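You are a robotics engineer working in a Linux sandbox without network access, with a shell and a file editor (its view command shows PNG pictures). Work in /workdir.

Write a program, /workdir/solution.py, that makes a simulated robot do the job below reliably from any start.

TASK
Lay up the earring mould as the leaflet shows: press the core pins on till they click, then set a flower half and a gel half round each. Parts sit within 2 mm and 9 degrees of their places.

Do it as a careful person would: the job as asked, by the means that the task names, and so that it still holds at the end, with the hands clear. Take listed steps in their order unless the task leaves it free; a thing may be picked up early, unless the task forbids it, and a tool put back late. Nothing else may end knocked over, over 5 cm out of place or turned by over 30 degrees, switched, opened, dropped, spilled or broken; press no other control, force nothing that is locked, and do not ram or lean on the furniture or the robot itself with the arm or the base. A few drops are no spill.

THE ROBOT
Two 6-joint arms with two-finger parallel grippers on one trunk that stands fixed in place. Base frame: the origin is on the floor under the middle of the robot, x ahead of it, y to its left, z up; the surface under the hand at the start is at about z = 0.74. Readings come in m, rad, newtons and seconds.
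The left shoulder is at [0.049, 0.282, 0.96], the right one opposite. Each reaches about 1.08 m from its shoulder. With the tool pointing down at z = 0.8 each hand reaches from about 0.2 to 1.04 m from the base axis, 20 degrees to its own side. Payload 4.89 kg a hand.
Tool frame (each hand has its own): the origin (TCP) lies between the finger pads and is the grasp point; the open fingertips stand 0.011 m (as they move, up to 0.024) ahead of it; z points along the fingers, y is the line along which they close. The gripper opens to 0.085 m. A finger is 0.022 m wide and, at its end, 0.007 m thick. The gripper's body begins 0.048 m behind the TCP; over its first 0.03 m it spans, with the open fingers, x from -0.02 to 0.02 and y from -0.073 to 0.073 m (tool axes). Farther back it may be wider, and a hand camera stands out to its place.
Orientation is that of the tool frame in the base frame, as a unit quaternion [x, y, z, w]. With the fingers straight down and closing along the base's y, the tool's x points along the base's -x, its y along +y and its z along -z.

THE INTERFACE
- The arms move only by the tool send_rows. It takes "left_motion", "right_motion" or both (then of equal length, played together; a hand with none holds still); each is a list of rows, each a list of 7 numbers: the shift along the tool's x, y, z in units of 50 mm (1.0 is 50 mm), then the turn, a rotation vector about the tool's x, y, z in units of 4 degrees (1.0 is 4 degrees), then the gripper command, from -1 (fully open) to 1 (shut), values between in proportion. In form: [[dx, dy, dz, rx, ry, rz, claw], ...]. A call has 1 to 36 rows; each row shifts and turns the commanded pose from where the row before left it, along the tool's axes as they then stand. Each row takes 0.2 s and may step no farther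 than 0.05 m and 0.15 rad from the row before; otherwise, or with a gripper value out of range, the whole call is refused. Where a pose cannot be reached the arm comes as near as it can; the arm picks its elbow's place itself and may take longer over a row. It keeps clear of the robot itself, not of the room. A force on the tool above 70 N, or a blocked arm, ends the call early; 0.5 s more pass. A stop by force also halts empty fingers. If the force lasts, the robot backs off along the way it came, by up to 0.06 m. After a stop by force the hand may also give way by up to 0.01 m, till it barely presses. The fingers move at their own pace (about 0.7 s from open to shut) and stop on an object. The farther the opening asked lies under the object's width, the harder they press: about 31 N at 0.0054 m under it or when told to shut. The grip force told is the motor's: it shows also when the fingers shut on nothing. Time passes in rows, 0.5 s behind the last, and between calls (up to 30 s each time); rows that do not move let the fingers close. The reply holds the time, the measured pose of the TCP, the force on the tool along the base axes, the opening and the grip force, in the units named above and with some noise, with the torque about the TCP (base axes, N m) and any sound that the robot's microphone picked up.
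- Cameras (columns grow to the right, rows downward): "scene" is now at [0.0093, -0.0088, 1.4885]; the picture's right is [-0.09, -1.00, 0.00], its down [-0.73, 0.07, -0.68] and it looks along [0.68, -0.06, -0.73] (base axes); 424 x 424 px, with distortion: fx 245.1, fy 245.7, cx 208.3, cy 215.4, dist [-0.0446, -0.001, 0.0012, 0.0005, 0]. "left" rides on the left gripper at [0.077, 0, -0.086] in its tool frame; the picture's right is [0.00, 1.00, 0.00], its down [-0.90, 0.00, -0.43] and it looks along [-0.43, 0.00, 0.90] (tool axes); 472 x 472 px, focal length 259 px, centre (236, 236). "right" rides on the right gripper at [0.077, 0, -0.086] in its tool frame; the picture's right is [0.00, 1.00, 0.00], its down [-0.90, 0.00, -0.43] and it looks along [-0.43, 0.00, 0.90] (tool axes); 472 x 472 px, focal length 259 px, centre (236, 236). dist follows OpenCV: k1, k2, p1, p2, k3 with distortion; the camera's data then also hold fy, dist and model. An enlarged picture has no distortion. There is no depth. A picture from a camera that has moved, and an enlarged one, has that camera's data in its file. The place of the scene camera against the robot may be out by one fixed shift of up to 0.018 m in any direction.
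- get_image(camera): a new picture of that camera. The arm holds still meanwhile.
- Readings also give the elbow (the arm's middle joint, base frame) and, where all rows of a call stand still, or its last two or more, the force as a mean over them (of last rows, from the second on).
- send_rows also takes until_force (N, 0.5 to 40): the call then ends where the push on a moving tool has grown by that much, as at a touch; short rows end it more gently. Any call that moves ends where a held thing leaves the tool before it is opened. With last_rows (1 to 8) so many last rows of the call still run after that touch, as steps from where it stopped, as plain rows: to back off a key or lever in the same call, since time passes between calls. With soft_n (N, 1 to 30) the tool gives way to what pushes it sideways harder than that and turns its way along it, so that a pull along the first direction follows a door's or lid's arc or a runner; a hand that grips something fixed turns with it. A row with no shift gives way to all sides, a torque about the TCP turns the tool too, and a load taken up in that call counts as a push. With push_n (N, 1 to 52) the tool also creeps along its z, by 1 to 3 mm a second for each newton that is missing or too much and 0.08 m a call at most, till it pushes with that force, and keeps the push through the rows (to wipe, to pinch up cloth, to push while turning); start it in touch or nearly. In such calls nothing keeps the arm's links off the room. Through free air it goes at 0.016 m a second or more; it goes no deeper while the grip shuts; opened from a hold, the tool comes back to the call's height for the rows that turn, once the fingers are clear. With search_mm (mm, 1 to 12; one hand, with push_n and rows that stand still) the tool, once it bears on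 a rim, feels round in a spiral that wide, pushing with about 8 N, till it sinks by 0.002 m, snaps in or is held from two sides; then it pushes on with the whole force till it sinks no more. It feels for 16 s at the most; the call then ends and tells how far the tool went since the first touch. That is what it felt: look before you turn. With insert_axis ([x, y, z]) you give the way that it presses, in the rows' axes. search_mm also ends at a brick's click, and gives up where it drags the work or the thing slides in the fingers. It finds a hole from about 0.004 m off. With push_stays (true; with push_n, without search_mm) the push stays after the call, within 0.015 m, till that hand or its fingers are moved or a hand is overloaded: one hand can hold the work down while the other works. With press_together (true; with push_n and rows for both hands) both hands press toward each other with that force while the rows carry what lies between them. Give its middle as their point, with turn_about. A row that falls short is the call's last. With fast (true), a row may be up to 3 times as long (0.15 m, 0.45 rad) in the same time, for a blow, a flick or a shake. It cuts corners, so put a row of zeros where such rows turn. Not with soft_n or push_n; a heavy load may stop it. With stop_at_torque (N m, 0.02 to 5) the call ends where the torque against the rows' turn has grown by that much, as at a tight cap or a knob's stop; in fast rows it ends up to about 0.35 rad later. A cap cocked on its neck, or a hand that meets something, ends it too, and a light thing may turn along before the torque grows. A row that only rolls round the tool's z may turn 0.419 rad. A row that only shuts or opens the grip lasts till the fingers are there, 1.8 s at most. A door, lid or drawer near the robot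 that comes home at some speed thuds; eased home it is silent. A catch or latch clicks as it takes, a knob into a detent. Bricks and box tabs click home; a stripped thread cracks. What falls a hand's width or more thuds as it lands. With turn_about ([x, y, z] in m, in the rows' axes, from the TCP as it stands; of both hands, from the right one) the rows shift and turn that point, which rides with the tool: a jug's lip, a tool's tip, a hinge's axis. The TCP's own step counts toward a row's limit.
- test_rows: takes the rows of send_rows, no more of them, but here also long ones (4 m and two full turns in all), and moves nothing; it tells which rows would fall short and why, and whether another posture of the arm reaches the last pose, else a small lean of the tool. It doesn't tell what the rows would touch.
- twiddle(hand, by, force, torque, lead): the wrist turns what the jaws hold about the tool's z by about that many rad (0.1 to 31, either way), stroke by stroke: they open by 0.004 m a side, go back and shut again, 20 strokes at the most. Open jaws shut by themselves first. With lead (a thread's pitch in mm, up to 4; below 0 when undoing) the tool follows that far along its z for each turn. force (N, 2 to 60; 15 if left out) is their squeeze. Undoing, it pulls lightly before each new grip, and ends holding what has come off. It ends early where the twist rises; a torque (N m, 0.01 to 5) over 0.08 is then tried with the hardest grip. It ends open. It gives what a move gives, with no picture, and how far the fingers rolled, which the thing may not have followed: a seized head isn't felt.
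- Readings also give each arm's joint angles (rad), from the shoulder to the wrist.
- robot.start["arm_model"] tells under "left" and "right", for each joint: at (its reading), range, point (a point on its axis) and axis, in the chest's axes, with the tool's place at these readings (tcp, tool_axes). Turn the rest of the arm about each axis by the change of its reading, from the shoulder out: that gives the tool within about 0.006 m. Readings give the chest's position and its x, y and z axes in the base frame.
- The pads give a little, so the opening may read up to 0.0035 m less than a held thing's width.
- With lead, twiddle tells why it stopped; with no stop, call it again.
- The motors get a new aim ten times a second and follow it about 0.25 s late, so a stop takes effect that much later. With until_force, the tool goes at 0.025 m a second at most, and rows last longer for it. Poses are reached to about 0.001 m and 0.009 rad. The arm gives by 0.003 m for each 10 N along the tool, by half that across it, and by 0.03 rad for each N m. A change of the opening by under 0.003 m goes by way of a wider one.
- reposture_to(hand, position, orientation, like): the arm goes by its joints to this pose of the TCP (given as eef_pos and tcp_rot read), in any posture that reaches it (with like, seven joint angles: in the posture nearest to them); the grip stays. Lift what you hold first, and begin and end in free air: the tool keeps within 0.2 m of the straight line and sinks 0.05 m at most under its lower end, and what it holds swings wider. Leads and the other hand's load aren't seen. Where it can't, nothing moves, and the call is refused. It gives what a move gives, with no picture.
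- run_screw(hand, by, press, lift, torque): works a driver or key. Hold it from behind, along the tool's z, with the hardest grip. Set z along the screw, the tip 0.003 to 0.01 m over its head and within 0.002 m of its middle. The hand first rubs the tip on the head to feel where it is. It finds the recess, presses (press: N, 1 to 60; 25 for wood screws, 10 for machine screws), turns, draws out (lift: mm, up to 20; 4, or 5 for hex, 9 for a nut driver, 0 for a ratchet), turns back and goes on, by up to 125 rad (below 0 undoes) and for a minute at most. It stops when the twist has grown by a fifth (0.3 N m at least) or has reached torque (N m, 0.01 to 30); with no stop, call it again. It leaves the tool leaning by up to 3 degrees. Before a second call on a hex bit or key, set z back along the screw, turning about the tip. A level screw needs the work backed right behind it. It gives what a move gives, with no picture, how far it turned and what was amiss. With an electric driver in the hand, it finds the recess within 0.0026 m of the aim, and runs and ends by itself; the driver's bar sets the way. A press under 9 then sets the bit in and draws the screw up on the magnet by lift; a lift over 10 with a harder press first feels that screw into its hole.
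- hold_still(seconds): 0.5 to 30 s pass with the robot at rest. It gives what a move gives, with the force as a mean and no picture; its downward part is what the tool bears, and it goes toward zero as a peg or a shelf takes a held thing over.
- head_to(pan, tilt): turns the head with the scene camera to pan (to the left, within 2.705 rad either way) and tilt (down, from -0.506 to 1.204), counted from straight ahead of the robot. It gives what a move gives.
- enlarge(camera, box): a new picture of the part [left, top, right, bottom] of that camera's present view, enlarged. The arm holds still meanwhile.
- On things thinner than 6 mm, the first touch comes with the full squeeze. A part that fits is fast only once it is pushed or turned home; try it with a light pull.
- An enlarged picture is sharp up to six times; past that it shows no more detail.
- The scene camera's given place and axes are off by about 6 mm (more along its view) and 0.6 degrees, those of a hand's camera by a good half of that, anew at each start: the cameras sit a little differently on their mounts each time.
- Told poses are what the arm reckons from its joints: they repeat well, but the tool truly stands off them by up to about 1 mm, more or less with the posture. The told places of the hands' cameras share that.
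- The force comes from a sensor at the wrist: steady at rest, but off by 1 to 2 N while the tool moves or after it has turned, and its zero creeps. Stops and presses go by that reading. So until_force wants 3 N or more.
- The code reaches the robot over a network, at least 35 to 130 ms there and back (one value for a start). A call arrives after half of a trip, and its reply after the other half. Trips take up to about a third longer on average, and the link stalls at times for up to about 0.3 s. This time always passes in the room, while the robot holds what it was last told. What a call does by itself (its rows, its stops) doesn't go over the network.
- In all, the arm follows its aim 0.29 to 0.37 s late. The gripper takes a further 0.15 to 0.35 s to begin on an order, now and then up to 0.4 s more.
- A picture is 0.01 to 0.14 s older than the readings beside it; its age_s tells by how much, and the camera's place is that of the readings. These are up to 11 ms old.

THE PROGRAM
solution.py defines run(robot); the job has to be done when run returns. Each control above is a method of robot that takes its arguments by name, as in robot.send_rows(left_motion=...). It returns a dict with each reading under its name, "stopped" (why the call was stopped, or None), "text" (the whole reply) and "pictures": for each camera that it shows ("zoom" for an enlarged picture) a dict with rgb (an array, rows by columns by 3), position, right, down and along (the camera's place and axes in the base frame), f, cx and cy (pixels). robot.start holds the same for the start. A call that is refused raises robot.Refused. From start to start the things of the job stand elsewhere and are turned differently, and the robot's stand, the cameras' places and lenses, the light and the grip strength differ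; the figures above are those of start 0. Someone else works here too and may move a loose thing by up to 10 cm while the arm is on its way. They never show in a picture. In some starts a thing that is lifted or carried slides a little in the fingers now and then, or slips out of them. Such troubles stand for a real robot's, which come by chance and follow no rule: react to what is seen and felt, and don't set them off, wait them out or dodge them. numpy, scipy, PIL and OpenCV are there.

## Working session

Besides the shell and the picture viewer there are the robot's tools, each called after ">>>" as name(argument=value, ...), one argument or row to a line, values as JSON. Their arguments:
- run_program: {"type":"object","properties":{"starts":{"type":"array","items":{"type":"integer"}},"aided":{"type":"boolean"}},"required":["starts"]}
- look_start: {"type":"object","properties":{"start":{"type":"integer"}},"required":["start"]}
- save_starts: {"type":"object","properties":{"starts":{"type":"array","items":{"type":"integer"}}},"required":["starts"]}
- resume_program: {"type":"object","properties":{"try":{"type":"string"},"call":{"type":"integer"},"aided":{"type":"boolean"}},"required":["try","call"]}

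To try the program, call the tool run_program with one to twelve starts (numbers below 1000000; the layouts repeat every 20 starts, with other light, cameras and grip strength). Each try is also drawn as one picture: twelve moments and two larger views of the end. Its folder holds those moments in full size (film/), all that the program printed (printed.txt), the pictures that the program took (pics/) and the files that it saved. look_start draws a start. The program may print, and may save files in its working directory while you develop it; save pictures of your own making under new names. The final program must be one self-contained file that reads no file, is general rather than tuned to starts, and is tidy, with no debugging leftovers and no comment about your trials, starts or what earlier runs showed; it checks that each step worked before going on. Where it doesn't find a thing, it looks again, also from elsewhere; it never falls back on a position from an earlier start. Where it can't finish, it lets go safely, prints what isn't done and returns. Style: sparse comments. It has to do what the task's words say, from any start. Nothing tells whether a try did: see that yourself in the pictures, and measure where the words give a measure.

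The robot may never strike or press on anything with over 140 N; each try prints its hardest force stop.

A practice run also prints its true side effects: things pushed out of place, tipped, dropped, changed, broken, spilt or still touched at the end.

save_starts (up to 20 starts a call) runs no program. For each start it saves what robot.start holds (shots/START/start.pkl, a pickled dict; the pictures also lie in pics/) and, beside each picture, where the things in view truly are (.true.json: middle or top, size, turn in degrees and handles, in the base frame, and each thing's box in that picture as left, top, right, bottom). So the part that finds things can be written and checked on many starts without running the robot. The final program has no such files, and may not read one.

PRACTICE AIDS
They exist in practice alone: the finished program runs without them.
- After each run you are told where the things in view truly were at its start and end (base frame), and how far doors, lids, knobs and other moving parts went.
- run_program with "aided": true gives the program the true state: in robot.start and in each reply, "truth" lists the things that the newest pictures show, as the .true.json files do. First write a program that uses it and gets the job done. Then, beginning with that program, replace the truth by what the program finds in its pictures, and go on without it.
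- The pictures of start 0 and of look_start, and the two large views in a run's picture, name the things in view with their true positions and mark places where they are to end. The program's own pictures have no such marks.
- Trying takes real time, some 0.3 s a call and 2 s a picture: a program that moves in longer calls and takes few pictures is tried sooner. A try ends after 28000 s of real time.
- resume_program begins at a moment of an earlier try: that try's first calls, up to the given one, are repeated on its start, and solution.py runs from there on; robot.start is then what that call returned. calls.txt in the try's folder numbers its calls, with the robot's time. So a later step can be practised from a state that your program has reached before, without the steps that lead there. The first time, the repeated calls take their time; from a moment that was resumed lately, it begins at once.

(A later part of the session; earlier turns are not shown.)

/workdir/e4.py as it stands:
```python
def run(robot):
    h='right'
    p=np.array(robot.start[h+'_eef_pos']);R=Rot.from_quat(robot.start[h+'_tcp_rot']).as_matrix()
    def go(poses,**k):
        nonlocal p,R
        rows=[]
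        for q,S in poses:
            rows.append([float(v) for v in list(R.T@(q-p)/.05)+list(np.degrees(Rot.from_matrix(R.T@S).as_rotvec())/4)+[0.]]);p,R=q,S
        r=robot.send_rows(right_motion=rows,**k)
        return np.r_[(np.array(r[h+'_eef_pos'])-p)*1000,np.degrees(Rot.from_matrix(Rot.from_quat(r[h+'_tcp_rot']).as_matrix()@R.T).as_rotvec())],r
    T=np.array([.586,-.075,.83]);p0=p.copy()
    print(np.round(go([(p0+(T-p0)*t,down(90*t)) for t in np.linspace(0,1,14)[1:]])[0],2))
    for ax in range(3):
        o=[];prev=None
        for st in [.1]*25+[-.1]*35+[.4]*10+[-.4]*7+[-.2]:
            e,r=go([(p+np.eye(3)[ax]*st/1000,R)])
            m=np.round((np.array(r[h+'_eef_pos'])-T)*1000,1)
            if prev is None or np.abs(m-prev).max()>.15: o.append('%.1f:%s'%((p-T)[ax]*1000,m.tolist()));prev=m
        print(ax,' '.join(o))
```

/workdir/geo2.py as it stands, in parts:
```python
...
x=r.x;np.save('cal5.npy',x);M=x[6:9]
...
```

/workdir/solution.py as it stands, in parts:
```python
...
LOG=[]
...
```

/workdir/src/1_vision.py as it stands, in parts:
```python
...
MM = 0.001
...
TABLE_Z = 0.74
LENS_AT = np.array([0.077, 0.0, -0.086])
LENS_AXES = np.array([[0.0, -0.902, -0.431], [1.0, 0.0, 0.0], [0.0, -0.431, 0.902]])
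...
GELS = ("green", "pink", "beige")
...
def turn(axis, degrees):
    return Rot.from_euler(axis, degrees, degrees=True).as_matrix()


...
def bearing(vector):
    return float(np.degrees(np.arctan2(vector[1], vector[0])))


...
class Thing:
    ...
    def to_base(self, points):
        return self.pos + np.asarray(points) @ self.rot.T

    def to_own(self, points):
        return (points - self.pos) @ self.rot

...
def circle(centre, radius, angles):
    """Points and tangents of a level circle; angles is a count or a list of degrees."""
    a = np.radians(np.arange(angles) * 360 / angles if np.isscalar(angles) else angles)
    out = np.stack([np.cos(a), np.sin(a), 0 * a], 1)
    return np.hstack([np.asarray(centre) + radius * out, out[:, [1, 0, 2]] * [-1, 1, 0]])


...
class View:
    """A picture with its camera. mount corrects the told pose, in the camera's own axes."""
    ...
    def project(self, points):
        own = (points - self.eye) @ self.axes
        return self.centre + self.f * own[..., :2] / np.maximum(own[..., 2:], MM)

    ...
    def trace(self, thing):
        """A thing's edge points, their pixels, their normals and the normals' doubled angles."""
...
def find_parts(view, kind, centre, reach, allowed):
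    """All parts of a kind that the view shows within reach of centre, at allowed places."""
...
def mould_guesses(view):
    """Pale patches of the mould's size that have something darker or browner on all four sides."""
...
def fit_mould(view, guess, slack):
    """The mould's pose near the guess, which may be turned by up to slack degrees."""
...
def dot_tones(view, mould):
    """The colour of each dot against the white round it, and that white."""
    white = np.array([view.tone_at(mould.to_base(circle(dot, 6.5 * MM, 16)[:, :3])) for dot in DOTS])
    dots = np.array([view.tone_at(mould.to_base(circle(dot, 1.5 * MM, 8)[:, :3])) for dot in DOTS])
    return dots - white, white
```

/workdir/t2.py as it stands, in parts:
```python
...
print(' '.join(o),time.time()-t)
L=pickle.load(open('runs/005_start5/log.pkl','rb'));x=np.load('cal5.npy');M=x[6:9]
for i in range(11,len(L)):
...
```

View /workdir/m.png

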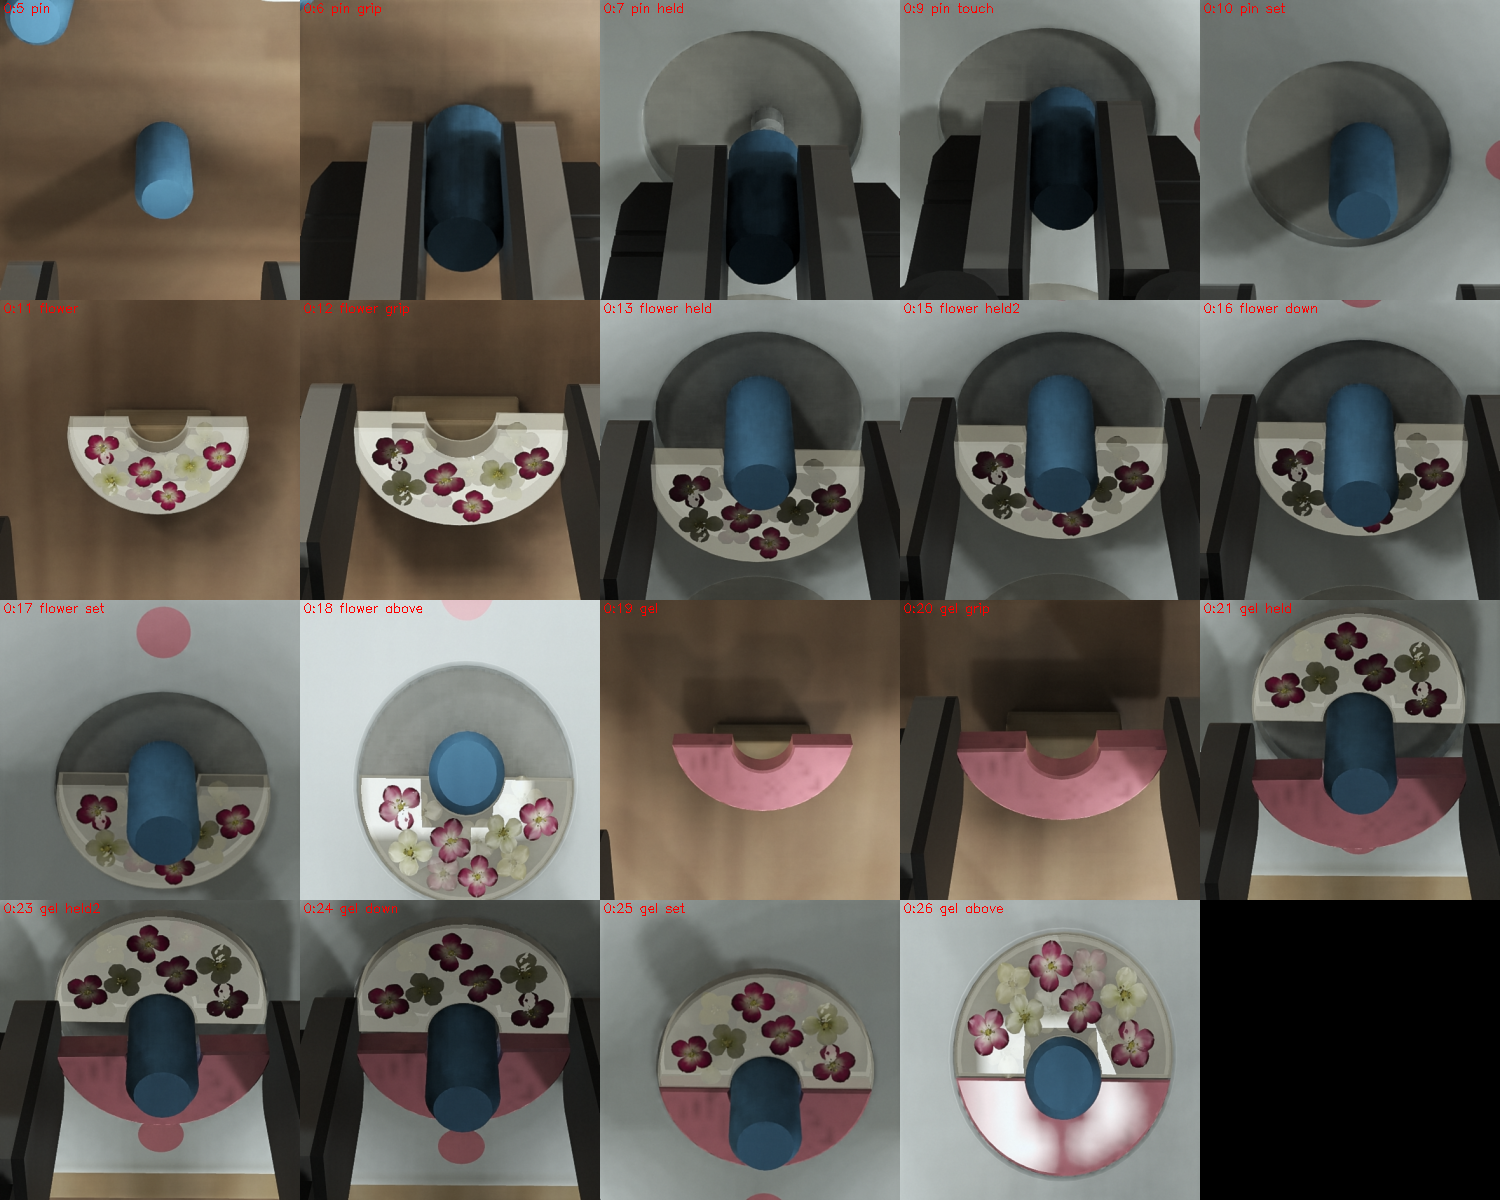

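```bash
cd /workdir && mkdir -p old && mv e1.py e2.py e3.py e4.py e5.py geo.py geo2.py lib0.py col.py cal5.npy showtruth.py old/ 
cat > src/2_arm.py <<'E'


# ---------------------------------------------------------------- cameras and arms

class Stuck(Exception):
    """The job cannot go on."""


def down(yaw, pitch=0.0):
    """Tool axes with the fingers down. At yaw 0 the camera is on the robot's side of the hand."""
    return turn("z", yaw) @ turn("y", 180 + pitch)


def fingertip(width):
    """How far the fingertips stand ahead of the TCP at this opening."""
    return np.interp(width / MM, (0, 11, 22, 34, 45, 60, 85), (24.4, 24.3, 23.8, 22.9, 21.7, 19, 11)) * MM


class Camera:
    def __init__(self, robot, name):
        self.robot, self.name, self.lens = robot, name, robot.start["pictures"][name]
        self.mount, self.cast = np.zeros(6), np.zeros(3)

    def sight(self, point):
        """A point in the camera's own axes."""
        axes = np.array([self.lens[key] for key in ("right", "down", "along")])
        return axes @ (point - self.lens["position"])

    def look(self, point, span):
        """An enlarged view of what lies round the point, about span wide."""
        own, size = self.sight(point), np.array(self.lens["rgb"].shape[1::-1])
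        scale = self.lens["f"] / max(own[2], 0.02)
        half = min(scale * span, size.min()) / 2
        middle = np.clip(scale * own[:2] + (self.lens["cx"], self.lens["cy"]), half, size - half)
        box = [int(round(edge)) for edge in (*(middle - half), *(middle + half))]
        return View(self.robot.enlarge(camera=self.name, box=box)["pictures"]["zoom"], self.mount, self.cast)


class Head(Camera):
    def face(self, point):
        way = point - self.lens["position"]
        self.robot.head_to(pan=float(np.arctan2(way[1], way[0])),
                           tilt=min(float(np.arctan2(-way[2], np.hypot(*way[:2]))), 1.2))
        self.lens = self.robot.get_image(camera=self.name)["pictures"][self.name]
        return View(self.lens, self.mount, self.cast)


class Arm(Camera):
    def __init__(self, robot, name):
        super().__init__(robot, name)
        self.root = np.add(robot.start["chest position"], robot.start["arm_model"][name]["point"][0])
        self.read(robot.start)
        self.aim, self.aim_rot, self.gap = self.pos, self.rot, self.width
        self.mould = None

    def read(self, reply):
        self.pos = np.array(reply[self.name + "_eef_pos"])
        self.rot = Rot.from_quat(reply[self.name + "_tcp_rot"]).as_matrix()
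        self.width = reply[self.name + "_gripper_width"]
        self.heard = " ".join(text for text in reply["text"].splitlines() if text.startswith("heard"))
        return reply["stopped"]

    def sight(self, point):
        return ((point - self.pos) @ self.rot - LENS_AT) @ LENS_AXES

    def rows(self, poses, step=0.04):
        """Rows that lead through the poses; turns never go round the back of the wrist."""
        pos, rot, rows = self.aim, self.aim_rot, []
        for pose in poses:
            start, end = (np.r_[p, Rot.from_matrix(r @ down(0).T).as_rotvec()] for p, r in ((pos, rot), pose))
            shift, spin = np.linalg.norm((end - start).reshape(2, 3), axis=1)
            for between in np.linspace(start, end, 2 + int(max(shift / step, spin / 0.145)))[1:]:
                axes = Rot.from_rotvec(between[3:]).as_matrix() @ down(0)
                rows.append([*((between[:3] - pos) @ rot / 0.05),
                             *(Rot.from_matrix(rot.T @ axes).as_rotvec(degrees=True) / 4),
                             np.clip(1 - self.gap / 0.0425, -1, 1)])
                pos, rot = between[:3], axes
        return np.array(rows).tolist()

    def move(self, *poses, gap=None, step=0.04, **options):
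        """Go through the poses, each a position and tool axes. Returns why it stopped, if it did."""
        self.gap = self.gap if gap is None else gap
        rows, stopped = self.rows(poses, step), None
        while rows and not stopped:
            stopped = self.read(self.robot.send_rows(**{self.name + "_motion": rows[:36]}, **options))
            rows = rows[36:]
        # The robot's commanded pose is not told: reckon it, and let the readings draw it along.
        share = 1.0 if stopped or "push_n" in options else 0.2
        pos, rot = poses[-1]
        self.aim = pos + share * (self.pos - pos)
        self.aim_rot = Rot.from_rotvec(share * Rot.from_matrix(self.rot @ rot.T).as_rotvec()).as_matrix() @ rot
        return stopped

    def grip(self, gap):
        self.move((self.aim, self.aim_rot), gap=gap)

    def park(self):
        home = np.array([0.5, 1.15 * self.root[1], TABLE_Z + 0.32])
        if np.linalg.norm(self.pos - home) > 0.01:
            self.move((np.r_[self.aim[:2], max(self.aim[2], TABLE_Z + 0.2)], self.aim_rot), (home, down(0)))
E
cat > src/9_dev.py <<'E'


# ================================================================ DEV HARNESS
import pickle, traceback, time, sys
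np.set_printoptions(suppress=True, linewidth=250, precision=2)
OUT = open('out.txt', 'w'); LOG = []
def P(*a): print(*a, file=OUT, flush=True)
def mm(v): return np.round(np.asarray(v) * 1000, 1).tolist()
def show(t): return None if t is None else f"{t.kind}@{mm(t.middle)} h{bearing(t.rot[:, 2 if t.kind == 'pin' else 0]):.1f} t{t.tilt:.1f} m{t.match:.2f}"
Thing.__repr__ = show
def callers():
    f, names = sys._getframe(2), []
    while f and f.f_code.co_name != 'run':
        if f.f_code.co_name not in ('move', 'look', 'wrapped', '<genexpr>', '<listcomp>'): names.append(f.f_code.co_name)
        f = f.f_back
    return '<'.join(names[:2])
class Spy:
    def __init__(s, robot):
        s.robot, s.start, s.Refused, s.n = robot, dict(robot.start), robot.Refused, 0
    def __getattr__(s, name):
        def call(**k):
            r = getattr(s.robot, name)(**k); s.n += 1; who = callers()
            if name in ('enlarge', 'get_image'):
                pic = list(r['pictures'].values())[0]
                LOG.append(dict(tag=who, cam=k['camera'], pic=pic, truth=r.get('truth'), fits=[], call=s.n))
                P(f'  #{s.n} pic {len(LOG) - 1} {who}')
            elif name == 'send_rows':
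                side = 'left' if 'left_motion' in k else 'right'
                extra = [l[:110] for l in r['text'].split('\n') if not l.startswith(('left_', 'right_', 'chest', 'head ', 'clock', 'truth'))]
                e = Rot.from_matrix(Rot.from_quat(r[side + '_tcp_rot']).as_matrix() @ down(0).T).as_euler('ZYX', degrees=True)
                P(f"  #{s.n} t{r['clock']} {side[0]} {who}", mm(r[side + '_eef_pos']), np.round(e, 1).tolist(), 'F', np.asarray(r[side + '_ft_force']).tolist(), 'w', mm(r[side + '_gripper_width']), r[side + '_gripper_force'], {a: b for a, b in k.items() if 'motion' not in a} or '', extra or '')
            return r
        return call
def trace_fn(owner, name):
    fn = owner[name] if isinstance(owner, dict) else getattr(owner, name)
    def wrapped(*a, **k):
        if not isinstance(owner, dict): P('>', name, *[x.name if isinstance(x, Camera) else mm(x) if isinstance(x, np.ndarray) and x.ndim == 1 else x for x in a[1:] if not (isinstance(x, np.ndarray) and x.ndim > 1)])
        res = fn(*a, **k)
        things = [t for t in (res if isinstance(res, (list, tuple)) else [res]) if isinstance(t, Thing)]
        if isinstance(a[0], View):
            for l in LOG[::-1]:
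                if l['pic'] is a[0].picture:
                    l['eye'], l['axes'], l['cast'] = a[0].eye, a[0].axes, a[0].cast
                    l['fits'] += [(t.kind, t.pos, t.rot, t.match) for t in things]
                    l.setdefault('args', []).append((name, [(x.kind, x.pos, x.rot) if isinstance(x, Thing) else x for x in a[1:] if not callable(x)]))
                    break
        P('<', name, res if things or not isinstance(res, (np.ndarray, tuple)) else '')
        return res
    if isinstance(owner, dict): owner[name] = wrapped
    else: setattr(owner, name, wrapped)
for name in ('fit_mould', 'find_parts', 'fit_held', 'fit_seated'):
    if name in globals(): trace_fn(globals(), name)
if 'Job' in globals():
    for name in ('survey', 'sweep', 'calibrate', 'fill', 'locate', 'pick', 'press_pin', 'set_half', 'is_seated', 'stand_up', 'put_down', 'search', 'settle', 'inspect'):
        if hasattr(Job, name): trace_fn(Job, name)
real_run = run
def run(robot):
    t0 = time.process_time()
    try:
        real_run(Spy(robot))
    except Exception:
        P(traceback.format_exc()); print(traceback.format_exc()[-700:])
    finally:
        for l in LOG:
            l['pic'] = dict(l['pic'], rgb=cv2.imencode('.png', l['pic']['rgb'])[1])
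        pickle.dump(LOG, open('log.pkl', 'wb')); P('cpu', time.process_time() - t0)
E
cat > e6.py <<'E'


def run(robot):
    head = Head(robot, "scene")
    arms = [Arm(robot, s) for s in ("left", "right")]
    for a in arms: a.park()
    v = head.face(np.array([0.65, 0, TABLE_Z]))
    g = mould_guesses(v)[0]
    head.face(g.pos)
    v = head.look(g.pos, 0.32)
    m = fit_mould(v, mould_guesses(v)[0] if mould_guesses(v) else g, 6)
    head.cast = np.median(dot_tones(v, m)[1], 0) * [0, 1, 1]
    for y in (0, 0.29, -0.29):
        c = m.to_base([0, y, 0])
        v = head.look(c, 0.36)
        for k in ("pin", "flower", *GELS): find_parts(v, k, c, 0.22, lambda p: m.to_own(p)[..., 0] < 0.2)
    a = arms[1]
    for y in (0.17, -0.2):
        R = down(0); A = R @ LENS_AXES; c = m.to_base([0, y, 0])
        a.move((c - .3 * (A[:, 2] - .1 * A[:, 1]) - R @ LENS_AT, R))
        v = a.look(c, 0.4)
        for k in ("pin", "flower", *GELS): find_parts(v, k, c, 0.22, lambda p: m.to_own(p)[..., 0] < 0.2)
E
cat src/1_vision.py src/2_arm.py e6.py src/9_dev.py > solution.py; python -c "import ast;ast.parse(open('solution.py').read())"
```

```text
(no output)
```

>>> run_program(
  starts=[0,1,2,3,4,5,6,7,8,9],
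  aided=true,
)

```text
start 0: the program ran to its end; ended at 26 s after 14 calls; force stops 0; side effects: none; picture: runs/011_start0/film.png
truly, at the start (base frame, m): flower half middle [0.495, 0.08, 0.763], turned -90.0 degrees; beige gel half middle [0.563, -0.272, 0.763], turned -90.0 degrees; flower half middle [0.495, 0.01, 0.763], turned -90.0 degrees; beige gel half middle [0.563, -0.342, 0.763], turned -90.0 degrees; flower half middle [0.563, 0.08, 0.763], turned -90.0 degrees; pink gel half middle [0.631, -0.272, 0.763], turned -90.0 degrees; flower half middle [0.563, 0.01, 0.763], turned -90.0 degrees; pink gel half middle [0.631, -0.342, 0.763], turned -90.0 degrees; flower half middle [0.631, 0.08, 0.763], turned -90.0 degrees; green gel half middle [0.495, -0.272, 0.763], turned -90.0 degrees; flower half middle [0.631, 0.01, 0.763], turned -90.0 degrees; green gel half middle [0.495, -0.342, 0.763], turned -90.0 degrees; core pin middle [0.695, -0.08, 0.763], turned 115.0 degrees; core pin middle [0.678, -0.2, 0.763], turned -50.0 degrees; core pin middle [0.6, -0.04, 0.763], turned 101.0 degrees; core pin middle [0.434, -0.165, 0.751], turned -41.0 degrees
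truly, at the end (base frame, m): flower half middle [0.495, 0.08, 0.763], turned -90.0 degrees; beige gel half middle [0.563, -0.272, 0.763], turned -90.0 degrees; flower half middle [0.495, 0.01, 0.763], turned -90.0 degrees; beige gel half middle [0.563, -0.342, 0.763], turned -90.0 degrees; flower half middle [0.563, 0.08, 0.763], turned -90.0 degrees; pink gel half middle [0.631, -0.272, 0.763], turned -90.0 degrees; flower half middle [0.563, 0.01, 0.763], turned -90.0 degrees; pink gel half middle [0.631, -0.342, 0.763], turned -90.0 degrees; flower half middle [0.631, 0.08, 0.763], turned -90.0 degrees; green gel half middle [0.495, -0.272, 0.763], turned -90.0 degrees; flower half middle [0.631, 0.01, 0.763], turned -90.0 degrees; green gel half middle [0.495, -0.342, 0.763], turned -90.0 degrees; core pin middle [0.695, -0.08, 0.763], turned 115.0 degrees; core pin middle [0.678, -0.2, 0.763], turned -50.0 degrees; core pin middle [0.6, -0.04, 0.763], turned 101.0 degrees; core pin middle [0.434, -0.165, 0.751], turned -41.0 degrees

start 1: the program ran to its end; ended at 28 s after 14 calls; force stops 0; side effects: none; picture: runs/011_start1/film.png
truly, at the start (base frame, m): flower half middle [0.645, 0.13, 0.763], turned -90.0 degrees; beige gel half middle [0.713, -0.222, 0.763], turned -90.0 degrees; flower half middle [0.645, 0.06, 0.763], turned -90.0 degrees; beige gel half middle [0.713, -0.292, 0.763], turned -90.0 degrees; flower half middle [0.713, 0.13, 0.763], turned -90.0 degrees; pink gel half middle [0.781, -0.222, 0.763], turned -90.0 degrees; flower half middle [0.713, 0.06, 0.763], turned -90.0 degrees; pink gel half middle [0.781, -0.292, 0.763], turned -90.0 degrees; flower half middle [0.781, 0.13, 0.763], turned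 -90.0 degrees; green gel half middle [0.645, -0.222, 0.763], turned -90.0 degrees; flower half middle [0.781, 0.06, 0.763], turned -90.0 degrees; green gel half middle [0.645, -0.292, 0.763], turned -90.0 degrees; core pin middle [0.864, 0.049, 0.763], turned -80.0 degrees; core pin middle [0.605, -0.406, 0.763], turned -59.0 degrees; core pin middle [0.874, 0.164, 0.763], turned 124.0 degrees; core pin middle [0.587, 0.076, 0.751], turned 75.0 degrees
truly, at the end (base frame, m): flower half middle [0.645, 0.13, 0.763], turned -90.0 degrees; beige gel half middle [0.713, -0.222, 0.763], turned -90.0 degrees; flower half middle [0.645, 0.06, 0.763], turned -90.0 degrees; beige gel half middle [0.713, -0.292, 0.763], turned -90.0 degrees; flower half middle [0.713, 0.13, 0.763], turned -90.0 degrees; pink gel half middle [0.781, -0.222, 0.763], turned -90.0 degrees; flower half middle [0.713, 0.06, 0.763], turned -90.0 degrees; pink gel half middle [0.781, -0.292, 0.763], turned -90.0 degrees; flower half middle [0.781, 0.13, 0.763], turned -90.0 degrees; green gel half middle [0.645, -0.222, 0.763], turned -90.0 degrees; flower half middle [0.781, 0.06, 0.763], turned -90.0 degrees; green gel half middle [0.645, -0.292, 0.763], turned -90.0 degrees; core pin middle [0.864, 0.049, 0.763], turned -80.0 degrees; core pin middle [0.605, -0.406, 0.763], turned -59.0 degrees; core pin middle [0.587, 0.076, 0.751], turned 75.0 degrees; core pin middle [0.734, -0.263, 0.763], turned -86.0 degrees

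start 2: the program ran to its end; ended at 26 s after 14 calls; force stops 0; side effects: none; picture: runs/011_start2/film.png
truly, at the start (base frame, m): flower half middle [0.545, 0.03, 0.763], turned -90.0 degrees; beige gel half middle [0.613, -0.322, 0.763], turned -90.0 degrees; flower half middle [0.545, -0.04, 0.763], turned -90.0 degrees; beige gel half middle [0.613, -0.392, 0.763], turned -90.0 degrees; flower half middle [0.613, 0.03, 0.763], turned -90.0 degrees; pink gel half middle [0.681, -0.322, 0.763], turned -90.0 degrees; flower half middle [0.613, -0.04, 0.763], turned -90.0 degrees; pink gel half middle [0.681, -0.392, 0.763], turned -90.0 degrees; flower half middle [0.681, 0.03, 0.763], turned -90.0 degrees; green gel half middle [0.545, -0.322, 0.763], turned -90.0 degrees; flower half middle [0.681, -0.04, 0.763], turned -90.0 degrees; green gel half middle [0.545, -0.392, 0.763], turned -90.0 degrees; core pin middle [0.7, 0.213, 0.751], turned -67.0 degrees; core pin middle [0.734, -0.39, 0.763], turned -137.0 degrees; core pin middle [0.652, 0.191, 0.751], turned -91.0 degrees; core pin middle [0.515, -0.469, 0.763], turned 15.0 degrees
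truly, at the end (base frame, m): flower half middle [0.545, 0.03, 0.763], turned -90.0 degrees; beige gel half middle [0.613, -0.322, 0.763], turned -90.0 degrees; beige gel half middle [0.613, -0.392, 0.763], turned -90.0 degrees; pink gel half middle [0.681, -0.322, 0.763], turned -90.0 degrees; pink gel half middle [0.681, -0.392, 0.763], turned -90.0 degrees; flower half middle [0.681, 0.03, 0.763], turned -90.0 degrees; green gel half middle [0.545, -0.322, 0.763], turned -90.0 degrees; green gel half middle [0.545, -0.392, 0.763], turned -90.0 degrees; core pin middle [0.7, 0.213, 0.751], turned -67.0 degrees; core pin middle [0.734, -0.39, 0.763], turned -137.0 degrees; core pin middle [0.652, 0.191, 0.751], turned -91.0 degrees; core pin middle [0.515, -0.469, 0.763], turned 15.0 degrees; core pin middle [0.619, 0.116, 0.763], turned -139.0 degrees; core pin middle [0.539, -0.272, 0.763], turned -167.0 degrees; earring mould middle [0.61, -0.175, 0.758], turned -90.0 degrees; folded green t-shirt middle [0.4, 0.557, 0.771], turned -89.0 degrees

start 3: the program ran to its end; ended at 25 s after 14 calls; force stops 0; side effects: none; picture: runs/011_start3/film.png
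truly, at the start (base frame, m): flower half middle [0.545, 0.08, 0.763], turned -90.0 degrees; beige gel half middle [0.613, -0.272, 0.763], turned -90.0 degrees; flower half middle [0.545, 0.01, 0.763], turned -90.0 degrees; beige gel half middle [0.613, -0.342, 0.763], turned -90.0 degrees; flower half middle [0.613, 0.08, 0.763], turned -90.0 degrees; pink gel half middle [0.681, -0.272, 0.763], turned -90.0 degrees; flower half middle [0.613, 0.01, 0.763], turned -90.0 degrees; pink gel half middle [0.681, -0.342, 0.763], turned -90.0 degrees; flower half middle [0.681, 0.08, 0.763], turned -90.0 degrees; green gel half middle [0.545, -0.272, 0.763], turned -90.0 degrees; flower half middle [0.681, 0.01, 0.763], turned -90.0 degrees; green gel half middle [0.545, -0.342, 0.763], turned -90.0 degrees; core pin middle [0.486, 0.113, 0.751], turned 147.0 degrees; core pin middle [0.769, -0.254, 0.763], turned -153.0 degrees; core pin middle [0.761, -0.127, 0.763], turned -72.0 degrees; core pin middle [0.519, -0.315, 0.763], turned 137.0 degrees
truly, at the end (base frame, m): flower half middle [0.545, 0.08, 0.763], turned -90.0 degrees; beige gel half middle [0.613, -0.272, 0.763], turned -90.0 degrees; flower half middle [0.545, 0.01, 0.763], turned -90.0 degrees; beige gel half middle [0.613, -0.342, 0.763], turned -90.0 degrees; flower half middle [0.613, 0.08, 0.763], turned -90.0 degrees; pink gel half middle [0.681, -0.272, 0.763], turned -90.0 degrees; flower half middle [0.613, 0.01, 0.763], turned -90.0 degrees; pink gel half middle [0.681, -0.342, 0.763], turned -90.0 degrees; flower half middle [0.681, 0.08, 0.763], turned -90.0 degrees; green gel half middle [0.545, -0.272, 0.763], turned -90.0 degrees; flower half middle [0.681, 0.01, 0.763], turned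 -90.0 degrees; green gel half middle [0.545, -0.342, 0.763], turned -90.0 degrees; core pin middle [0.486, 0.113, 0.751], turned 147.0 degrees; core pin middle [0.769, -0.254, 0.763], turned -153.0 degrees; core pin middle [0.519, -0.315, 0.763], turned 137.0 degrees; core pin middle [0.482, 0.046, 0.751], turned -160.0 degrees

start 4: the program ran to its end; ended at 26 s after 14 calls; force stops 0; side effects: none; picture: runs/011_start4/film.png
truly, at the start (base frame, m): flower half middle [0.495, 0.03, 0.763], turned -90.0 degrees; beige gel half middle [0.563, -0.322, 0.763], turned -90.0 degrees; flower half middle [0.495, -0.04, 0.763], turned -90.0 degrees; beige gel half middle [0.563, -0.392, 0.763], turned -90.0 degrees; flower half middle [0.563, 0.03, 0.763], turned -90.0 degrees; pink gel half middle [0.631, -0.322, 0.763], turned -90.0 degrees; flower half middle [0.563, -0.04, 0.763], turned -90.0 degrees; pink gel half middle [0.631, -0.392, 0.763], turned -90.0 degrees; flower half middle [0.631, 0.03, 0.763], turned -90.0 degrees; green gel half middle [0.495, -0.322, 0.763], turned -90.0 degrees; flower half middle [0.631, -0.04, 0.763], turned -90.0 degrees; green gel half middle [0.495, -0.392, 0.763], turned -90.0 degrees; core pin middle [0.712, 0.106, 0.763], turned -176.0 degrees; core pin middle [0.681, -0.35, 0.763], turned 144.0 degrees; core pin middle [0.669, 0.017, 0.763], turned -92.0 degrees; core pin middle [0.455, -0.39, 0.763], turned -132.0 degrees
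truly, at the end (base frame, m): flower half middle [0.495, 0.03, 0.763], turned -90.0 degrees; beige gel half middle [0.563, -0.322, 0.763], turned -90.0 degrees; flower half middle [0.495, -0.04, 0.763], turned -90.0 degrees; beige gel half middle [0.563, -0.392, 0.763], turned -90.0 degrees; flower half middle [0.563, 0.03, 0.763], turned -90.0 degrees; pink gel half middle [0.631, -0.322, 0.763], turned -90.0 degrees; flower half middle [0.563, -0.04, 0.763], turned -90.0 degrees; pink gel half middle [0.631, -0.392, 0.763], turned -90.0 degrees; flower half middle [0.631, 0.03, 0.763], turned -90.0 degrees; green gel half middle [0.495, -0.322, 0.763], turned -90.0 degrees; flower half middle [0.631, -0.04, 0.763], turned -90.0 degrees; green gel half middle [0.495, -0.392, 0.763], turned -90.0 degrees; core pin middle [0.712, 0.106, 0.763], turned -176.0 degrees; core pin middle [0.681, -0.35, 0.763], turned 144.0 degrees; core pin middle [0.669, 0.017, 0.763], turned -92.0 degrees; core pin middle [0.455, -0.39, 0.763], turned -132.0 degrees

start 5: the program ran to its end; ended at 26 s after 14 calls; force stops 0; side effects: none; picture: runs/011_start5/film.png
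truly, at the start (base frame, m): flower half middle [0.495, 0.13, 0.763], turned -90.0 degrees; beige gel half middle [0.563, -0.222, 0.763], turned -90.0 degrees; flower half middle [0.495, 0.06, 0.763], turned -90.0 degrees; beige gel half middle [0.563, -0.292, 0.763], turned -90.0 degrees; flower half middle [0.563, 0.13, 0.763], turned -90.0 degrees; pink gel half middle [0.631, -0.222, 0.763], turned -90.0 degrees; flower half middle [0.563, 0.06, 0.763], turned -90.0 degrees; pink gel half middle [0.631, -0.292, 0.763], turned -90.0 degrees; flower half middle [0.631, 0.13, 0.763], turned -90.0 degrees; green gel half middle [0.495, -0.222, 0.763], turned -90.0 degrees; flower half middle [0.631, 0.06, 0.763], turned -90.0 degrees; green gel half middle [0.495, -0.292, 0.763], turned -90.0 degrees; core pin middle [0.429, -0.116, 0.745], turned 93.0 degrees; core pin middle [0.653, 0.241, 0.763], turned -70.0 degrees; core pin middle [0.535, -0.346, 0.763], turned 100.0 degrees; core pin middle [0.449, 0.077, 0.763], turned 162.0 degrees
truly, at the end (base frame, m): flower half middle [0.495, 0.13, 0.763], turned -90.0 degrees; beige gel half middle [0.563, -0.222, 0.763], turned -90.0 degrees; flower half middle [0.495, 0.06, 0.763], turned -90.0 degrees; beige gel half middle [0.563, -0.292, 0.763], turned -90.0 degrees; flower half middle [0.563, 0.13, 0.763], turned -90.0 degrees; pink gel half middle [0.631, -0.222, 0.763], turned -90.0 degrees; flower half middle [0.563, 0.06, 0.763], turned -90.0 degrees; pink gel half middle [0.631, -0.292, 0.763], turned -90.0 degrees; flower half middle [0.631, 0.13, 0.763], turned -90.0 degrees; green gel half middle [0.495, -0.222, 0.763], turned -90.0 degrees; flower half middle [0.631, 0.06, 0.763], turned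 -90.0 degrees; green gel half middle [0.495, -0.292, 0.763], turned -90.0 degrees; core pin middle [0.429, -0.116, 0.745], turned 93.0 degrees; core pin middle [0.407, -0.229, 0.751], turned -166.0 degrees; core pin middle [0.653, 0.241, 0.763], turned -70.0 degrees; core pin middle [0.535, -0.346, 0.763], turned 100.0 degrees

start 6: the program ran to its end; ended at 27 s after 14 calls; force stops 0; side effects: none; picture: runs/011_start6/film.png
truly, at the start (base frame, m): flower half middle [0.545, 0.08, 0.763], turned -90.0 degrees; beige gel half middle [0.613, -0.272, 0.763], turned -90.0 degrees; flower half middle [0.545, 0.01, 0.763], turned -90.0 degrees; beige gel half middle [0.613, -0.342, 0.763], turned -90.0 degrees; flower half middle [0.613, 0.08, 0.763], turned -90.0 degrees; pink gel half middle [0.681, -0.272, 0.763], turned -90.0 degrees; flower half middle [0.613, 0.01, 0.763], turned -90.0 degrees; pink gel half middle [0.681, -0.342, 0.763], turned -90.0 degrees; flower half middle [0.681, 0.08, 0.763], turned -90.0 degrees; green gel half middle [0.545, -0.272, 0.763], turned -90.0 degrees; flower half middle [0.681, 0.01, 0.763], turned -90.0 degrees; green gel half middle [0.545, -0.342, 0.763], turned -90.0 degrees; core pin middle [0.506, 0.192, 0.763], turned -122.0 degrees; core pin middle [0.496, -0.134, 0.763], turned -59.0 degrees; core pin middle [0.744, 0.243, 0.751], turned 22.0 degrees; core pin middle [0.489, -0.189, 0.751], turned -49.0 degrees
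truly, at the end (base frame, m): flower half middle [0.545, 0.08, 0.763], turned -90.0 degrees; beige gel half middle [0.613, -0.272, 0.763], turned -90.0 degrees; flower half middle [0.545, 0.01, 0.763], turned -90.0 degrees; beige gel half middle [0.613, -0.342, 0.763], turned -90.0 degrees; flower half middle [0.613, 0.08, 0.763], turned -90.0 degrees; pink gel half middle [0.681, -0.272, 0.763], turned -90.0 degrees; flower half middle [0.613, 0.01, 0.763], turned -90.0 degrees; pink gel half middle [0.681, -0.342, 0.763], turned -90.0 degrees; flower half middle [0.681, 0.08, 0.763], turned -90.0 degrees; green gel half middle [0.545, -0.272, 0.763], turned -90.0 degrees; flower half middle [0.681, 0.01, 0.763], turned -90.0 degrees; green gel half middle [0.545, -0.342, 0.763], turned -90.0 degrees; core pin middle [0.506, 0.192, 0.763], turned -122.0 degrees; core pin middle [0.496, -0.134, 0.763], turned -59.0 degrees; core pin middle [0.744, 0.243, 0.751], turned 22.0 degrees; core pin middle [0.489, -0.189, 0.751], turned -49.0 degrees

start 7: the program ran to its end; ended at 27 s after 14 calls; force stops 0; side effects: none; picture: runs/011_start7/film.png
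truly, at the start (base frame, m): flower half middle [0.595, -0.02, 0.763], turned -90.0 degrees; beige gel half middle [0.663, -0.372, 0.763], turned -90.0 degrees; flower half middle [0.595, -0.09, 0.763], turned -90.0 degrees; beige gel half middle [0.663, -0.442, 0.763], turned -90.0 degrees; flower half middle [0.663, -0.02, 0.763], turned -90.0 degrees; flower half middle [0.663, -0.09, 0.763], turned -90.0 degrees; pink gel half middle [0.731, -0.442, 0.763], turned -90.0 degrees; flower half middle [0.731, -0.02, 0.763], turned -90.0 degrees; green gel half middle [0.595, -0.372, 0.763], turned -90.0 degrees; flower half middle [0.731, -0.09, 0.763], turned -90.0 degrees; green gel half middle [0.595, -0.442, 0.763], turned -90.0 degrees; core pin middle [0.751, 0.16, 0.751], turned 140.0 degrees; core pin middle [0.614, -0.399, 0.763], turned 94.0 degrees; core pin middle [0.768, -0.099, 0.763], turned 102.0 degrees; core pin middle [0.742, -0.547, 0.763], turned -75.0 degrees; core pin middle [0.587, 0.017, 0.763], turned -94.0 degrees
truly, at the end (base frame, m): flower half middle [0.595, -0.02, 0.763], turned -90.0 degrees; beige gel half middle [0.663, -0.372, 0.763], turned -90.0 degrees; flower half middle [0.595, -0.09, 0.763], turned -90.0 degrees; beige gel half middle [0.663, -0.442, 0.763], turned -90.0 degrees; flower half middle [0.663, -0.02, 0.763], turned -90.0 degrees; pink gel half middle [0.731, -0.372, 0.763], turned -90.0 degrees; flower half middle [0.663, -0.09, 0.763], turned -90.0 degrees; pink gel half middle [0.731, -0.442, 0.763], turned -90.0 degrees; flower half middle [0.731, -0.02, 0.763], turned -90.0 degrees; green gel half middle [0.595, -0.372, 0.763], turned -90.0 degrees; flower half middle [0.731, -0.09, 0.763], turned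 -90.0 degrees; green gel half middle [0.595, -0.442, 0.763], turned -90.0 degrees; core pin middle [0.751, 0.16, 0.751], turned 140.0 degrees; core pin middle [0.614, -0.399, 0.763], turned 94.0 degrees; core pin middle [0.768, -0.099, 0.763], turned 102.0 degrees; core pin middle [0.742, -0.547, 0.763], turned -75.0 degrees

start 8: the program ran to its end; ended at 25 s after 14 calls; force stops 0; side effects: none; picture: runs/011_start8/film.png
truly, at the start (base frame, m): beige gel half middle [0.563, -0.322, 0.763], turned -90.0 degrees; beige gel half middle [0.563, -0.392, 0.763], turned -90.0 degrees; pink gel half middle [0.631, -0.322, 0.763], turned -90.0 degrees; pink gel half middle [0.631, -0.392, 0.763], turned -90.0 degrees; core pin middle [0.729, 0.078, 0.763], turned 129.0 degrees; core pin middle [0.615, -0.365, 0.763], turned -102.0 degrees; green t-shirt middle [0.609, 0.341, 0.775], its own corners (two of the hem, then the upper outer ends) [[0.529, 0.346, 0.742], [0.606, 0.364, 0.742], [0.627, 0.241, 0.741], [0.549, 0.413, 0.743]], the middle of its top edge [0.702, 0.288, 0.742], 18% lying open; earring leaflet middle [0.874, -0.175, 0.885], turned -90.0 degrees; earring board middle [0.71, -0.175, 0.75], turned -90.0 degrees; earring mould middle [0.56, -0.175, 0.758], turned -90.0 degrees; cream middle [0.537, 0.53, 0.757], turned -90.0 degrees; tray middle [0.655, 0.583, 0.751], turned -90.0 degrees; glove pack middle [0.537, 0.63, 0.751], turned -86.0 degrees; linen cloth middle [0.54, -0.629, 0.756], its own corners [[0.61, -0.727, 0.741], [0.561, -0.642, 0.741], [0.483, -0.55, 0.741], [0.423, -0.629, 0.741]], 26% lying open; folded green t-shirt middle [0.35, 0.557, 0.771], turned -89.0 degrees
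truly, at the end (base frame, m): beige gel half middle [0.563, -0.322, 0.763], turned -90.0 degrees; beige gel half middle [0.563, -0.392, 0.763], turned -90.0 degrees; pink gel half middle [0.631, -0.322, 0.763], turned -90.0 degrees; pink gel half middle [0.631, -0.392, 0.763], turned -90.0 degrees; green gel half middle [0.495, -0.322, 0.763], turned -90.0 degrees; green gel half middle [0.495, -0.392, 0.763], turned -90.0 degrees; core pin middle [0.729, 0.078, 0.763], turned 129.0 degrees; core pin middle [0.615, -0.365, 0.763], turned -102.0 degrees; core pin middle [0.398, -0.376, 0.751], turned 173.0 degrees; core pin middle [0.499, -0.507, 0.763], turned 120.0 degrees; earring mould middle [0.56, -0.175, 0.758], turned -90.0 degrees; cream middle [0.537, 0.53, 0.757], turned -90.0 degrees; folded green t-shirt middle [0.35, 0.557, 0.771], turned -89.0 degrees; linen cloth middle [0.54, -0.629, 0.756], its own corners [[0.61, -0.727, 0.741], [0.561, -0.642, 0.741], [0.483, -0.55, 0.741], [0.423, -0.629, 0.741]], 26% lying open; green t-shirt middle [0.609, 0.341, 0.775], its own corners (two of the hem, then the upper outer ends) [[0.529, 0.346, 0.742], [0.606, 0.364, 0.742], [0.627, 0.241, 0.741], [0.549, 0.413, 0.743]], the middle of its top edge [0.702, 0.288, 0.742], 18% lying open; glove pack middle [0.537, 0.63, 0.751], turned -86.0 degrees

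start 9: the program ran to its end; ended at 26 s after 14 calls; force stops 0; side effects: none; picture: runs/011_start9/film.png
truly, at the start (base frame, m): flower half middle [0.495, 0.03, 0.763], turned -90.0 degrees; beige gel half middle [0.563, -0.322, 0.763], turned -90.0 degrees; beige gel half middle [0.563, -0.392, 0.763], turned -90.0 degrees; flower half middle [0.563, 0.03, 0.763], turned -90.0 degrees; pink gel half middle [0.631, -0.322, 0.763], turned -90.0 degrees; flower half middle [0.563, -0.04, 0.763], turned -90.0 degrees; pink gel half middle [0.631, -0.392, 0.763], turned -90.0 degrees; flower half middle [0.631, 0.03, 0.763], turned -90.0 degrees; green gel half middle [0.495, -0.322, 0.763], turned -90.0 degrees; flower half middle [0.631, -0.04, 0.763], turned -90.0 degrees; core pin middle [0.635, -0.075, 0.763], turned 13.0 degrees; core pin middle [0.678, -0.008, 0.763], turned -56.0 degrees; core pin middle [0.614, -0.273, 0.763], turned 78.0 degrees; core pin middle [0.659, 0.099, 0.763], turned 124.0 degrees; core pin middle [0.726, -0.428, 0.763], turned -102.0 degrees; green t-shirt middle [0.609, 0.341, 0.775], its own corners (two of the hem, then the upper outer ends) [[0.529, 0.346, 0.742], [0.606, 0.365, 0.742], [0.626, 0.242, 0.741], [0.549, 0.413, 0.743]], the middle of its top edge [0.702, 0.289, 0.742], 18% lying open
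truly, at the end (base frame, m): flower half middle [0.495, 0.03, 0.763], turned -90.0 degrees; beige gel half middle [0.563, -0.322, 0.763], turned -90.0 degrees; flower half middle [0.495, -0.04, 0.763], turned -90.0 degrees; beige gel half middle [0.563, -0.392, 0.763], turned -90.0 degrees; flower half middle [0.563, 0.03, 0.763], turned -90.0 degrees; pink gel half middle [0.631, -0.322, 0.763], turned -90.0 degrees; pink gel half middle [0.631, -0.392, 0.763], turned -90.0 degrees; flower half middle [0.631, 0.03, 0.763], turned -90.0 degrees; green gel half middle [0.495, -0.322, 0.763], turned -90.0 degrees; flower half middle [0.631, -0.04, 0.763], turned -90.0 degrees; green gel half middle [0.495, -0.392, 0.763], turned -90.0 degrees; core pin middle [0.635, -0.075, 0.763], turned 13.0 degrees; core pin middle [0.42, -0.288, 0.751], turned 142.0 degrees; core pin middle [0.678, -0.008, 0.763], turned -56.0 degrees; core pin middle [0.614, -0.273, 0.763], turned 78.0 degrees; core pin middle [0.659, 0.099, 0.763], turned 124.0 degrees
```

```bash
cd /workdir && cat > dev.py <<'E'
import pickle,glob,time,sys,json,re,os
for _f in sorted(glob.glob('src/[1-8]_*.py')): exec(open(_f).read())
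np.set_printoptions(suppress=True,linewidth=200,precision=2)
def mm(v): return np.round(np.asarray(v)*1000,1).tolist()
def show(t): return f"{t.kind}@{mm(t.middle)} h{bearing(t.rot[:, 2 if t.kind == 'pin' else 0]):.1f} t{t.tilt:.1f} m{t.match:.2f}"
Thing.__repr__=show
def load(d):
    L=pickle.load(open(d+'/log.pkl','rb'))
    for l in L:
        if 'pic' in l and l['pic']['rgb'].ndim<3: l['pic']['rgb']=cv2.imdecode(l['pic']['rgb'],1)
    return L
def view(l):
    v=View(l['pic'],np.zeros(6),l.get('cast',np.zeros(3)))
    if 'eye' in l: v.eye,v.axes=l['eye'],l['axes']
    return v
def fits(l): return [Thing(*f) for f in l['fits']]
def overlay(v,things,k=1,label=''):
    im=cv2.resize(np.ascontiguousarray(v.picture['rgb'][...,::-1]),None,fx=k,fy=k,interpolation=cv2.INTER_CUBIC)
    for t in things:
        for u in (v.trace(t)[1]+.5)*k-.5: cv2.circle(im,tuple(int(a) for a in np.round(u*16)),12,(0,255,255),-1,cv2.LINE_AA,4)
        u=v.project(t.middle)*k;cv2.putText(im,f'{t.kind[:4]} {t.match:.2f}'+(f' t{t.tilt:.0f}' if t.tilt>2 else ''),(int(u[0])-25,int(u[1])-18),0,.4*k,(0,0,255),1)
    cv2.putText(im,label,(3,16*k),0,.55*k,(0,255,0),1+(k>1))
    return im
def montage(ims,cols,size,out='m.png'):
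    ims=[cv2.resize(i,(size,size),interpolation=cv2.INTER_AREA) for i in ims]
    while len(ims)%cols: ims.append(np.zeros_like(ims[0]))
    cv2.imwrite(out,np.vstack([np.hstack(ims[i:i+cols]) for i in range(0,len(ims),cols)]))
E
cat > lm.py <<'E'
exec(open('dev.py').read())
# lm.py cols size regex(on "index tag") run...
cols,size,rx=int(sys.argv[1]),int(sys.argv[2]),sys.argv[3];ims=[]
for d in sys.argv[4:]:
    for i,l in enumerate(load(d)):
        if re.search(rx,f"{i} {l['tag']}"):
            ims.append(overlay(view(l),[] if os.environ.get('RAW') else fits(l),1,f"{d.split('start')[-1]}:{i} {l['tag']}"))
print(len(ims));montage(ims[:int(os.environ.get('N',40))],cols,size)
E
python lm.py 4 400 '^[3-7] ' runs/011_start{0,5}; cut -c1-200 runs/011_start0/out.txt | grep -v find_parts; grep cpu runs/011*/out.txt | head -3
```

```text
10
  #1 t2.5 l park [499.5, 483.1, 1059.7] [0.0, -0.2, -0.2] F [-1.0, 0.1, -0.4] w 85.1 0.0  ["left joints allow a turn about the tool's z of: [2.618, -3.491]"]
  #2 t4.7 r park [499.6, -483.2, 1059.8] [-0.0, -0.2, 0.2] F [0.1, 0.2, -0.3] w 85.1 0.1  ["right joints allow a turn about the tool's z of: [3.491, -2.618]"]
  #4 pic 0 face
  #6 pic 1 face
  #7 pic 2 
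< fit_mould mould@[553.8, -122.9, 769.5] h0.4 t0.1 m0.84
  #8 pic 3 
  #9 pic 4 
  #10 pic 5 
  #11 t20.1 r  [527.7, 47.7, 966.4] [-0.0, 0.0, -0.1] F [-0.3, -0.5, -0.1] w 85.1 0.0  ["right joints allow a turn about the tool's z of: [2.443, -3.491]"]
  #12 pic 6 
  #13 t25.5 r  [529.7, -322.5, 967.1] [-0.0, -0.1, 0.2] F [0.0, 0.0, 0.4] w 85.1 0.2  ["right joints allow a turn about the tool's z of: [3.142, -2.967]"]
  #14 pic 7 
cpu 13.534251886
runs/011_start0/out.txt:cpu 13.534251886
runs/011_start1/out.txt:cpu 13.633722296
runs/011_start2/out.txt:cpu 13.688936791
```

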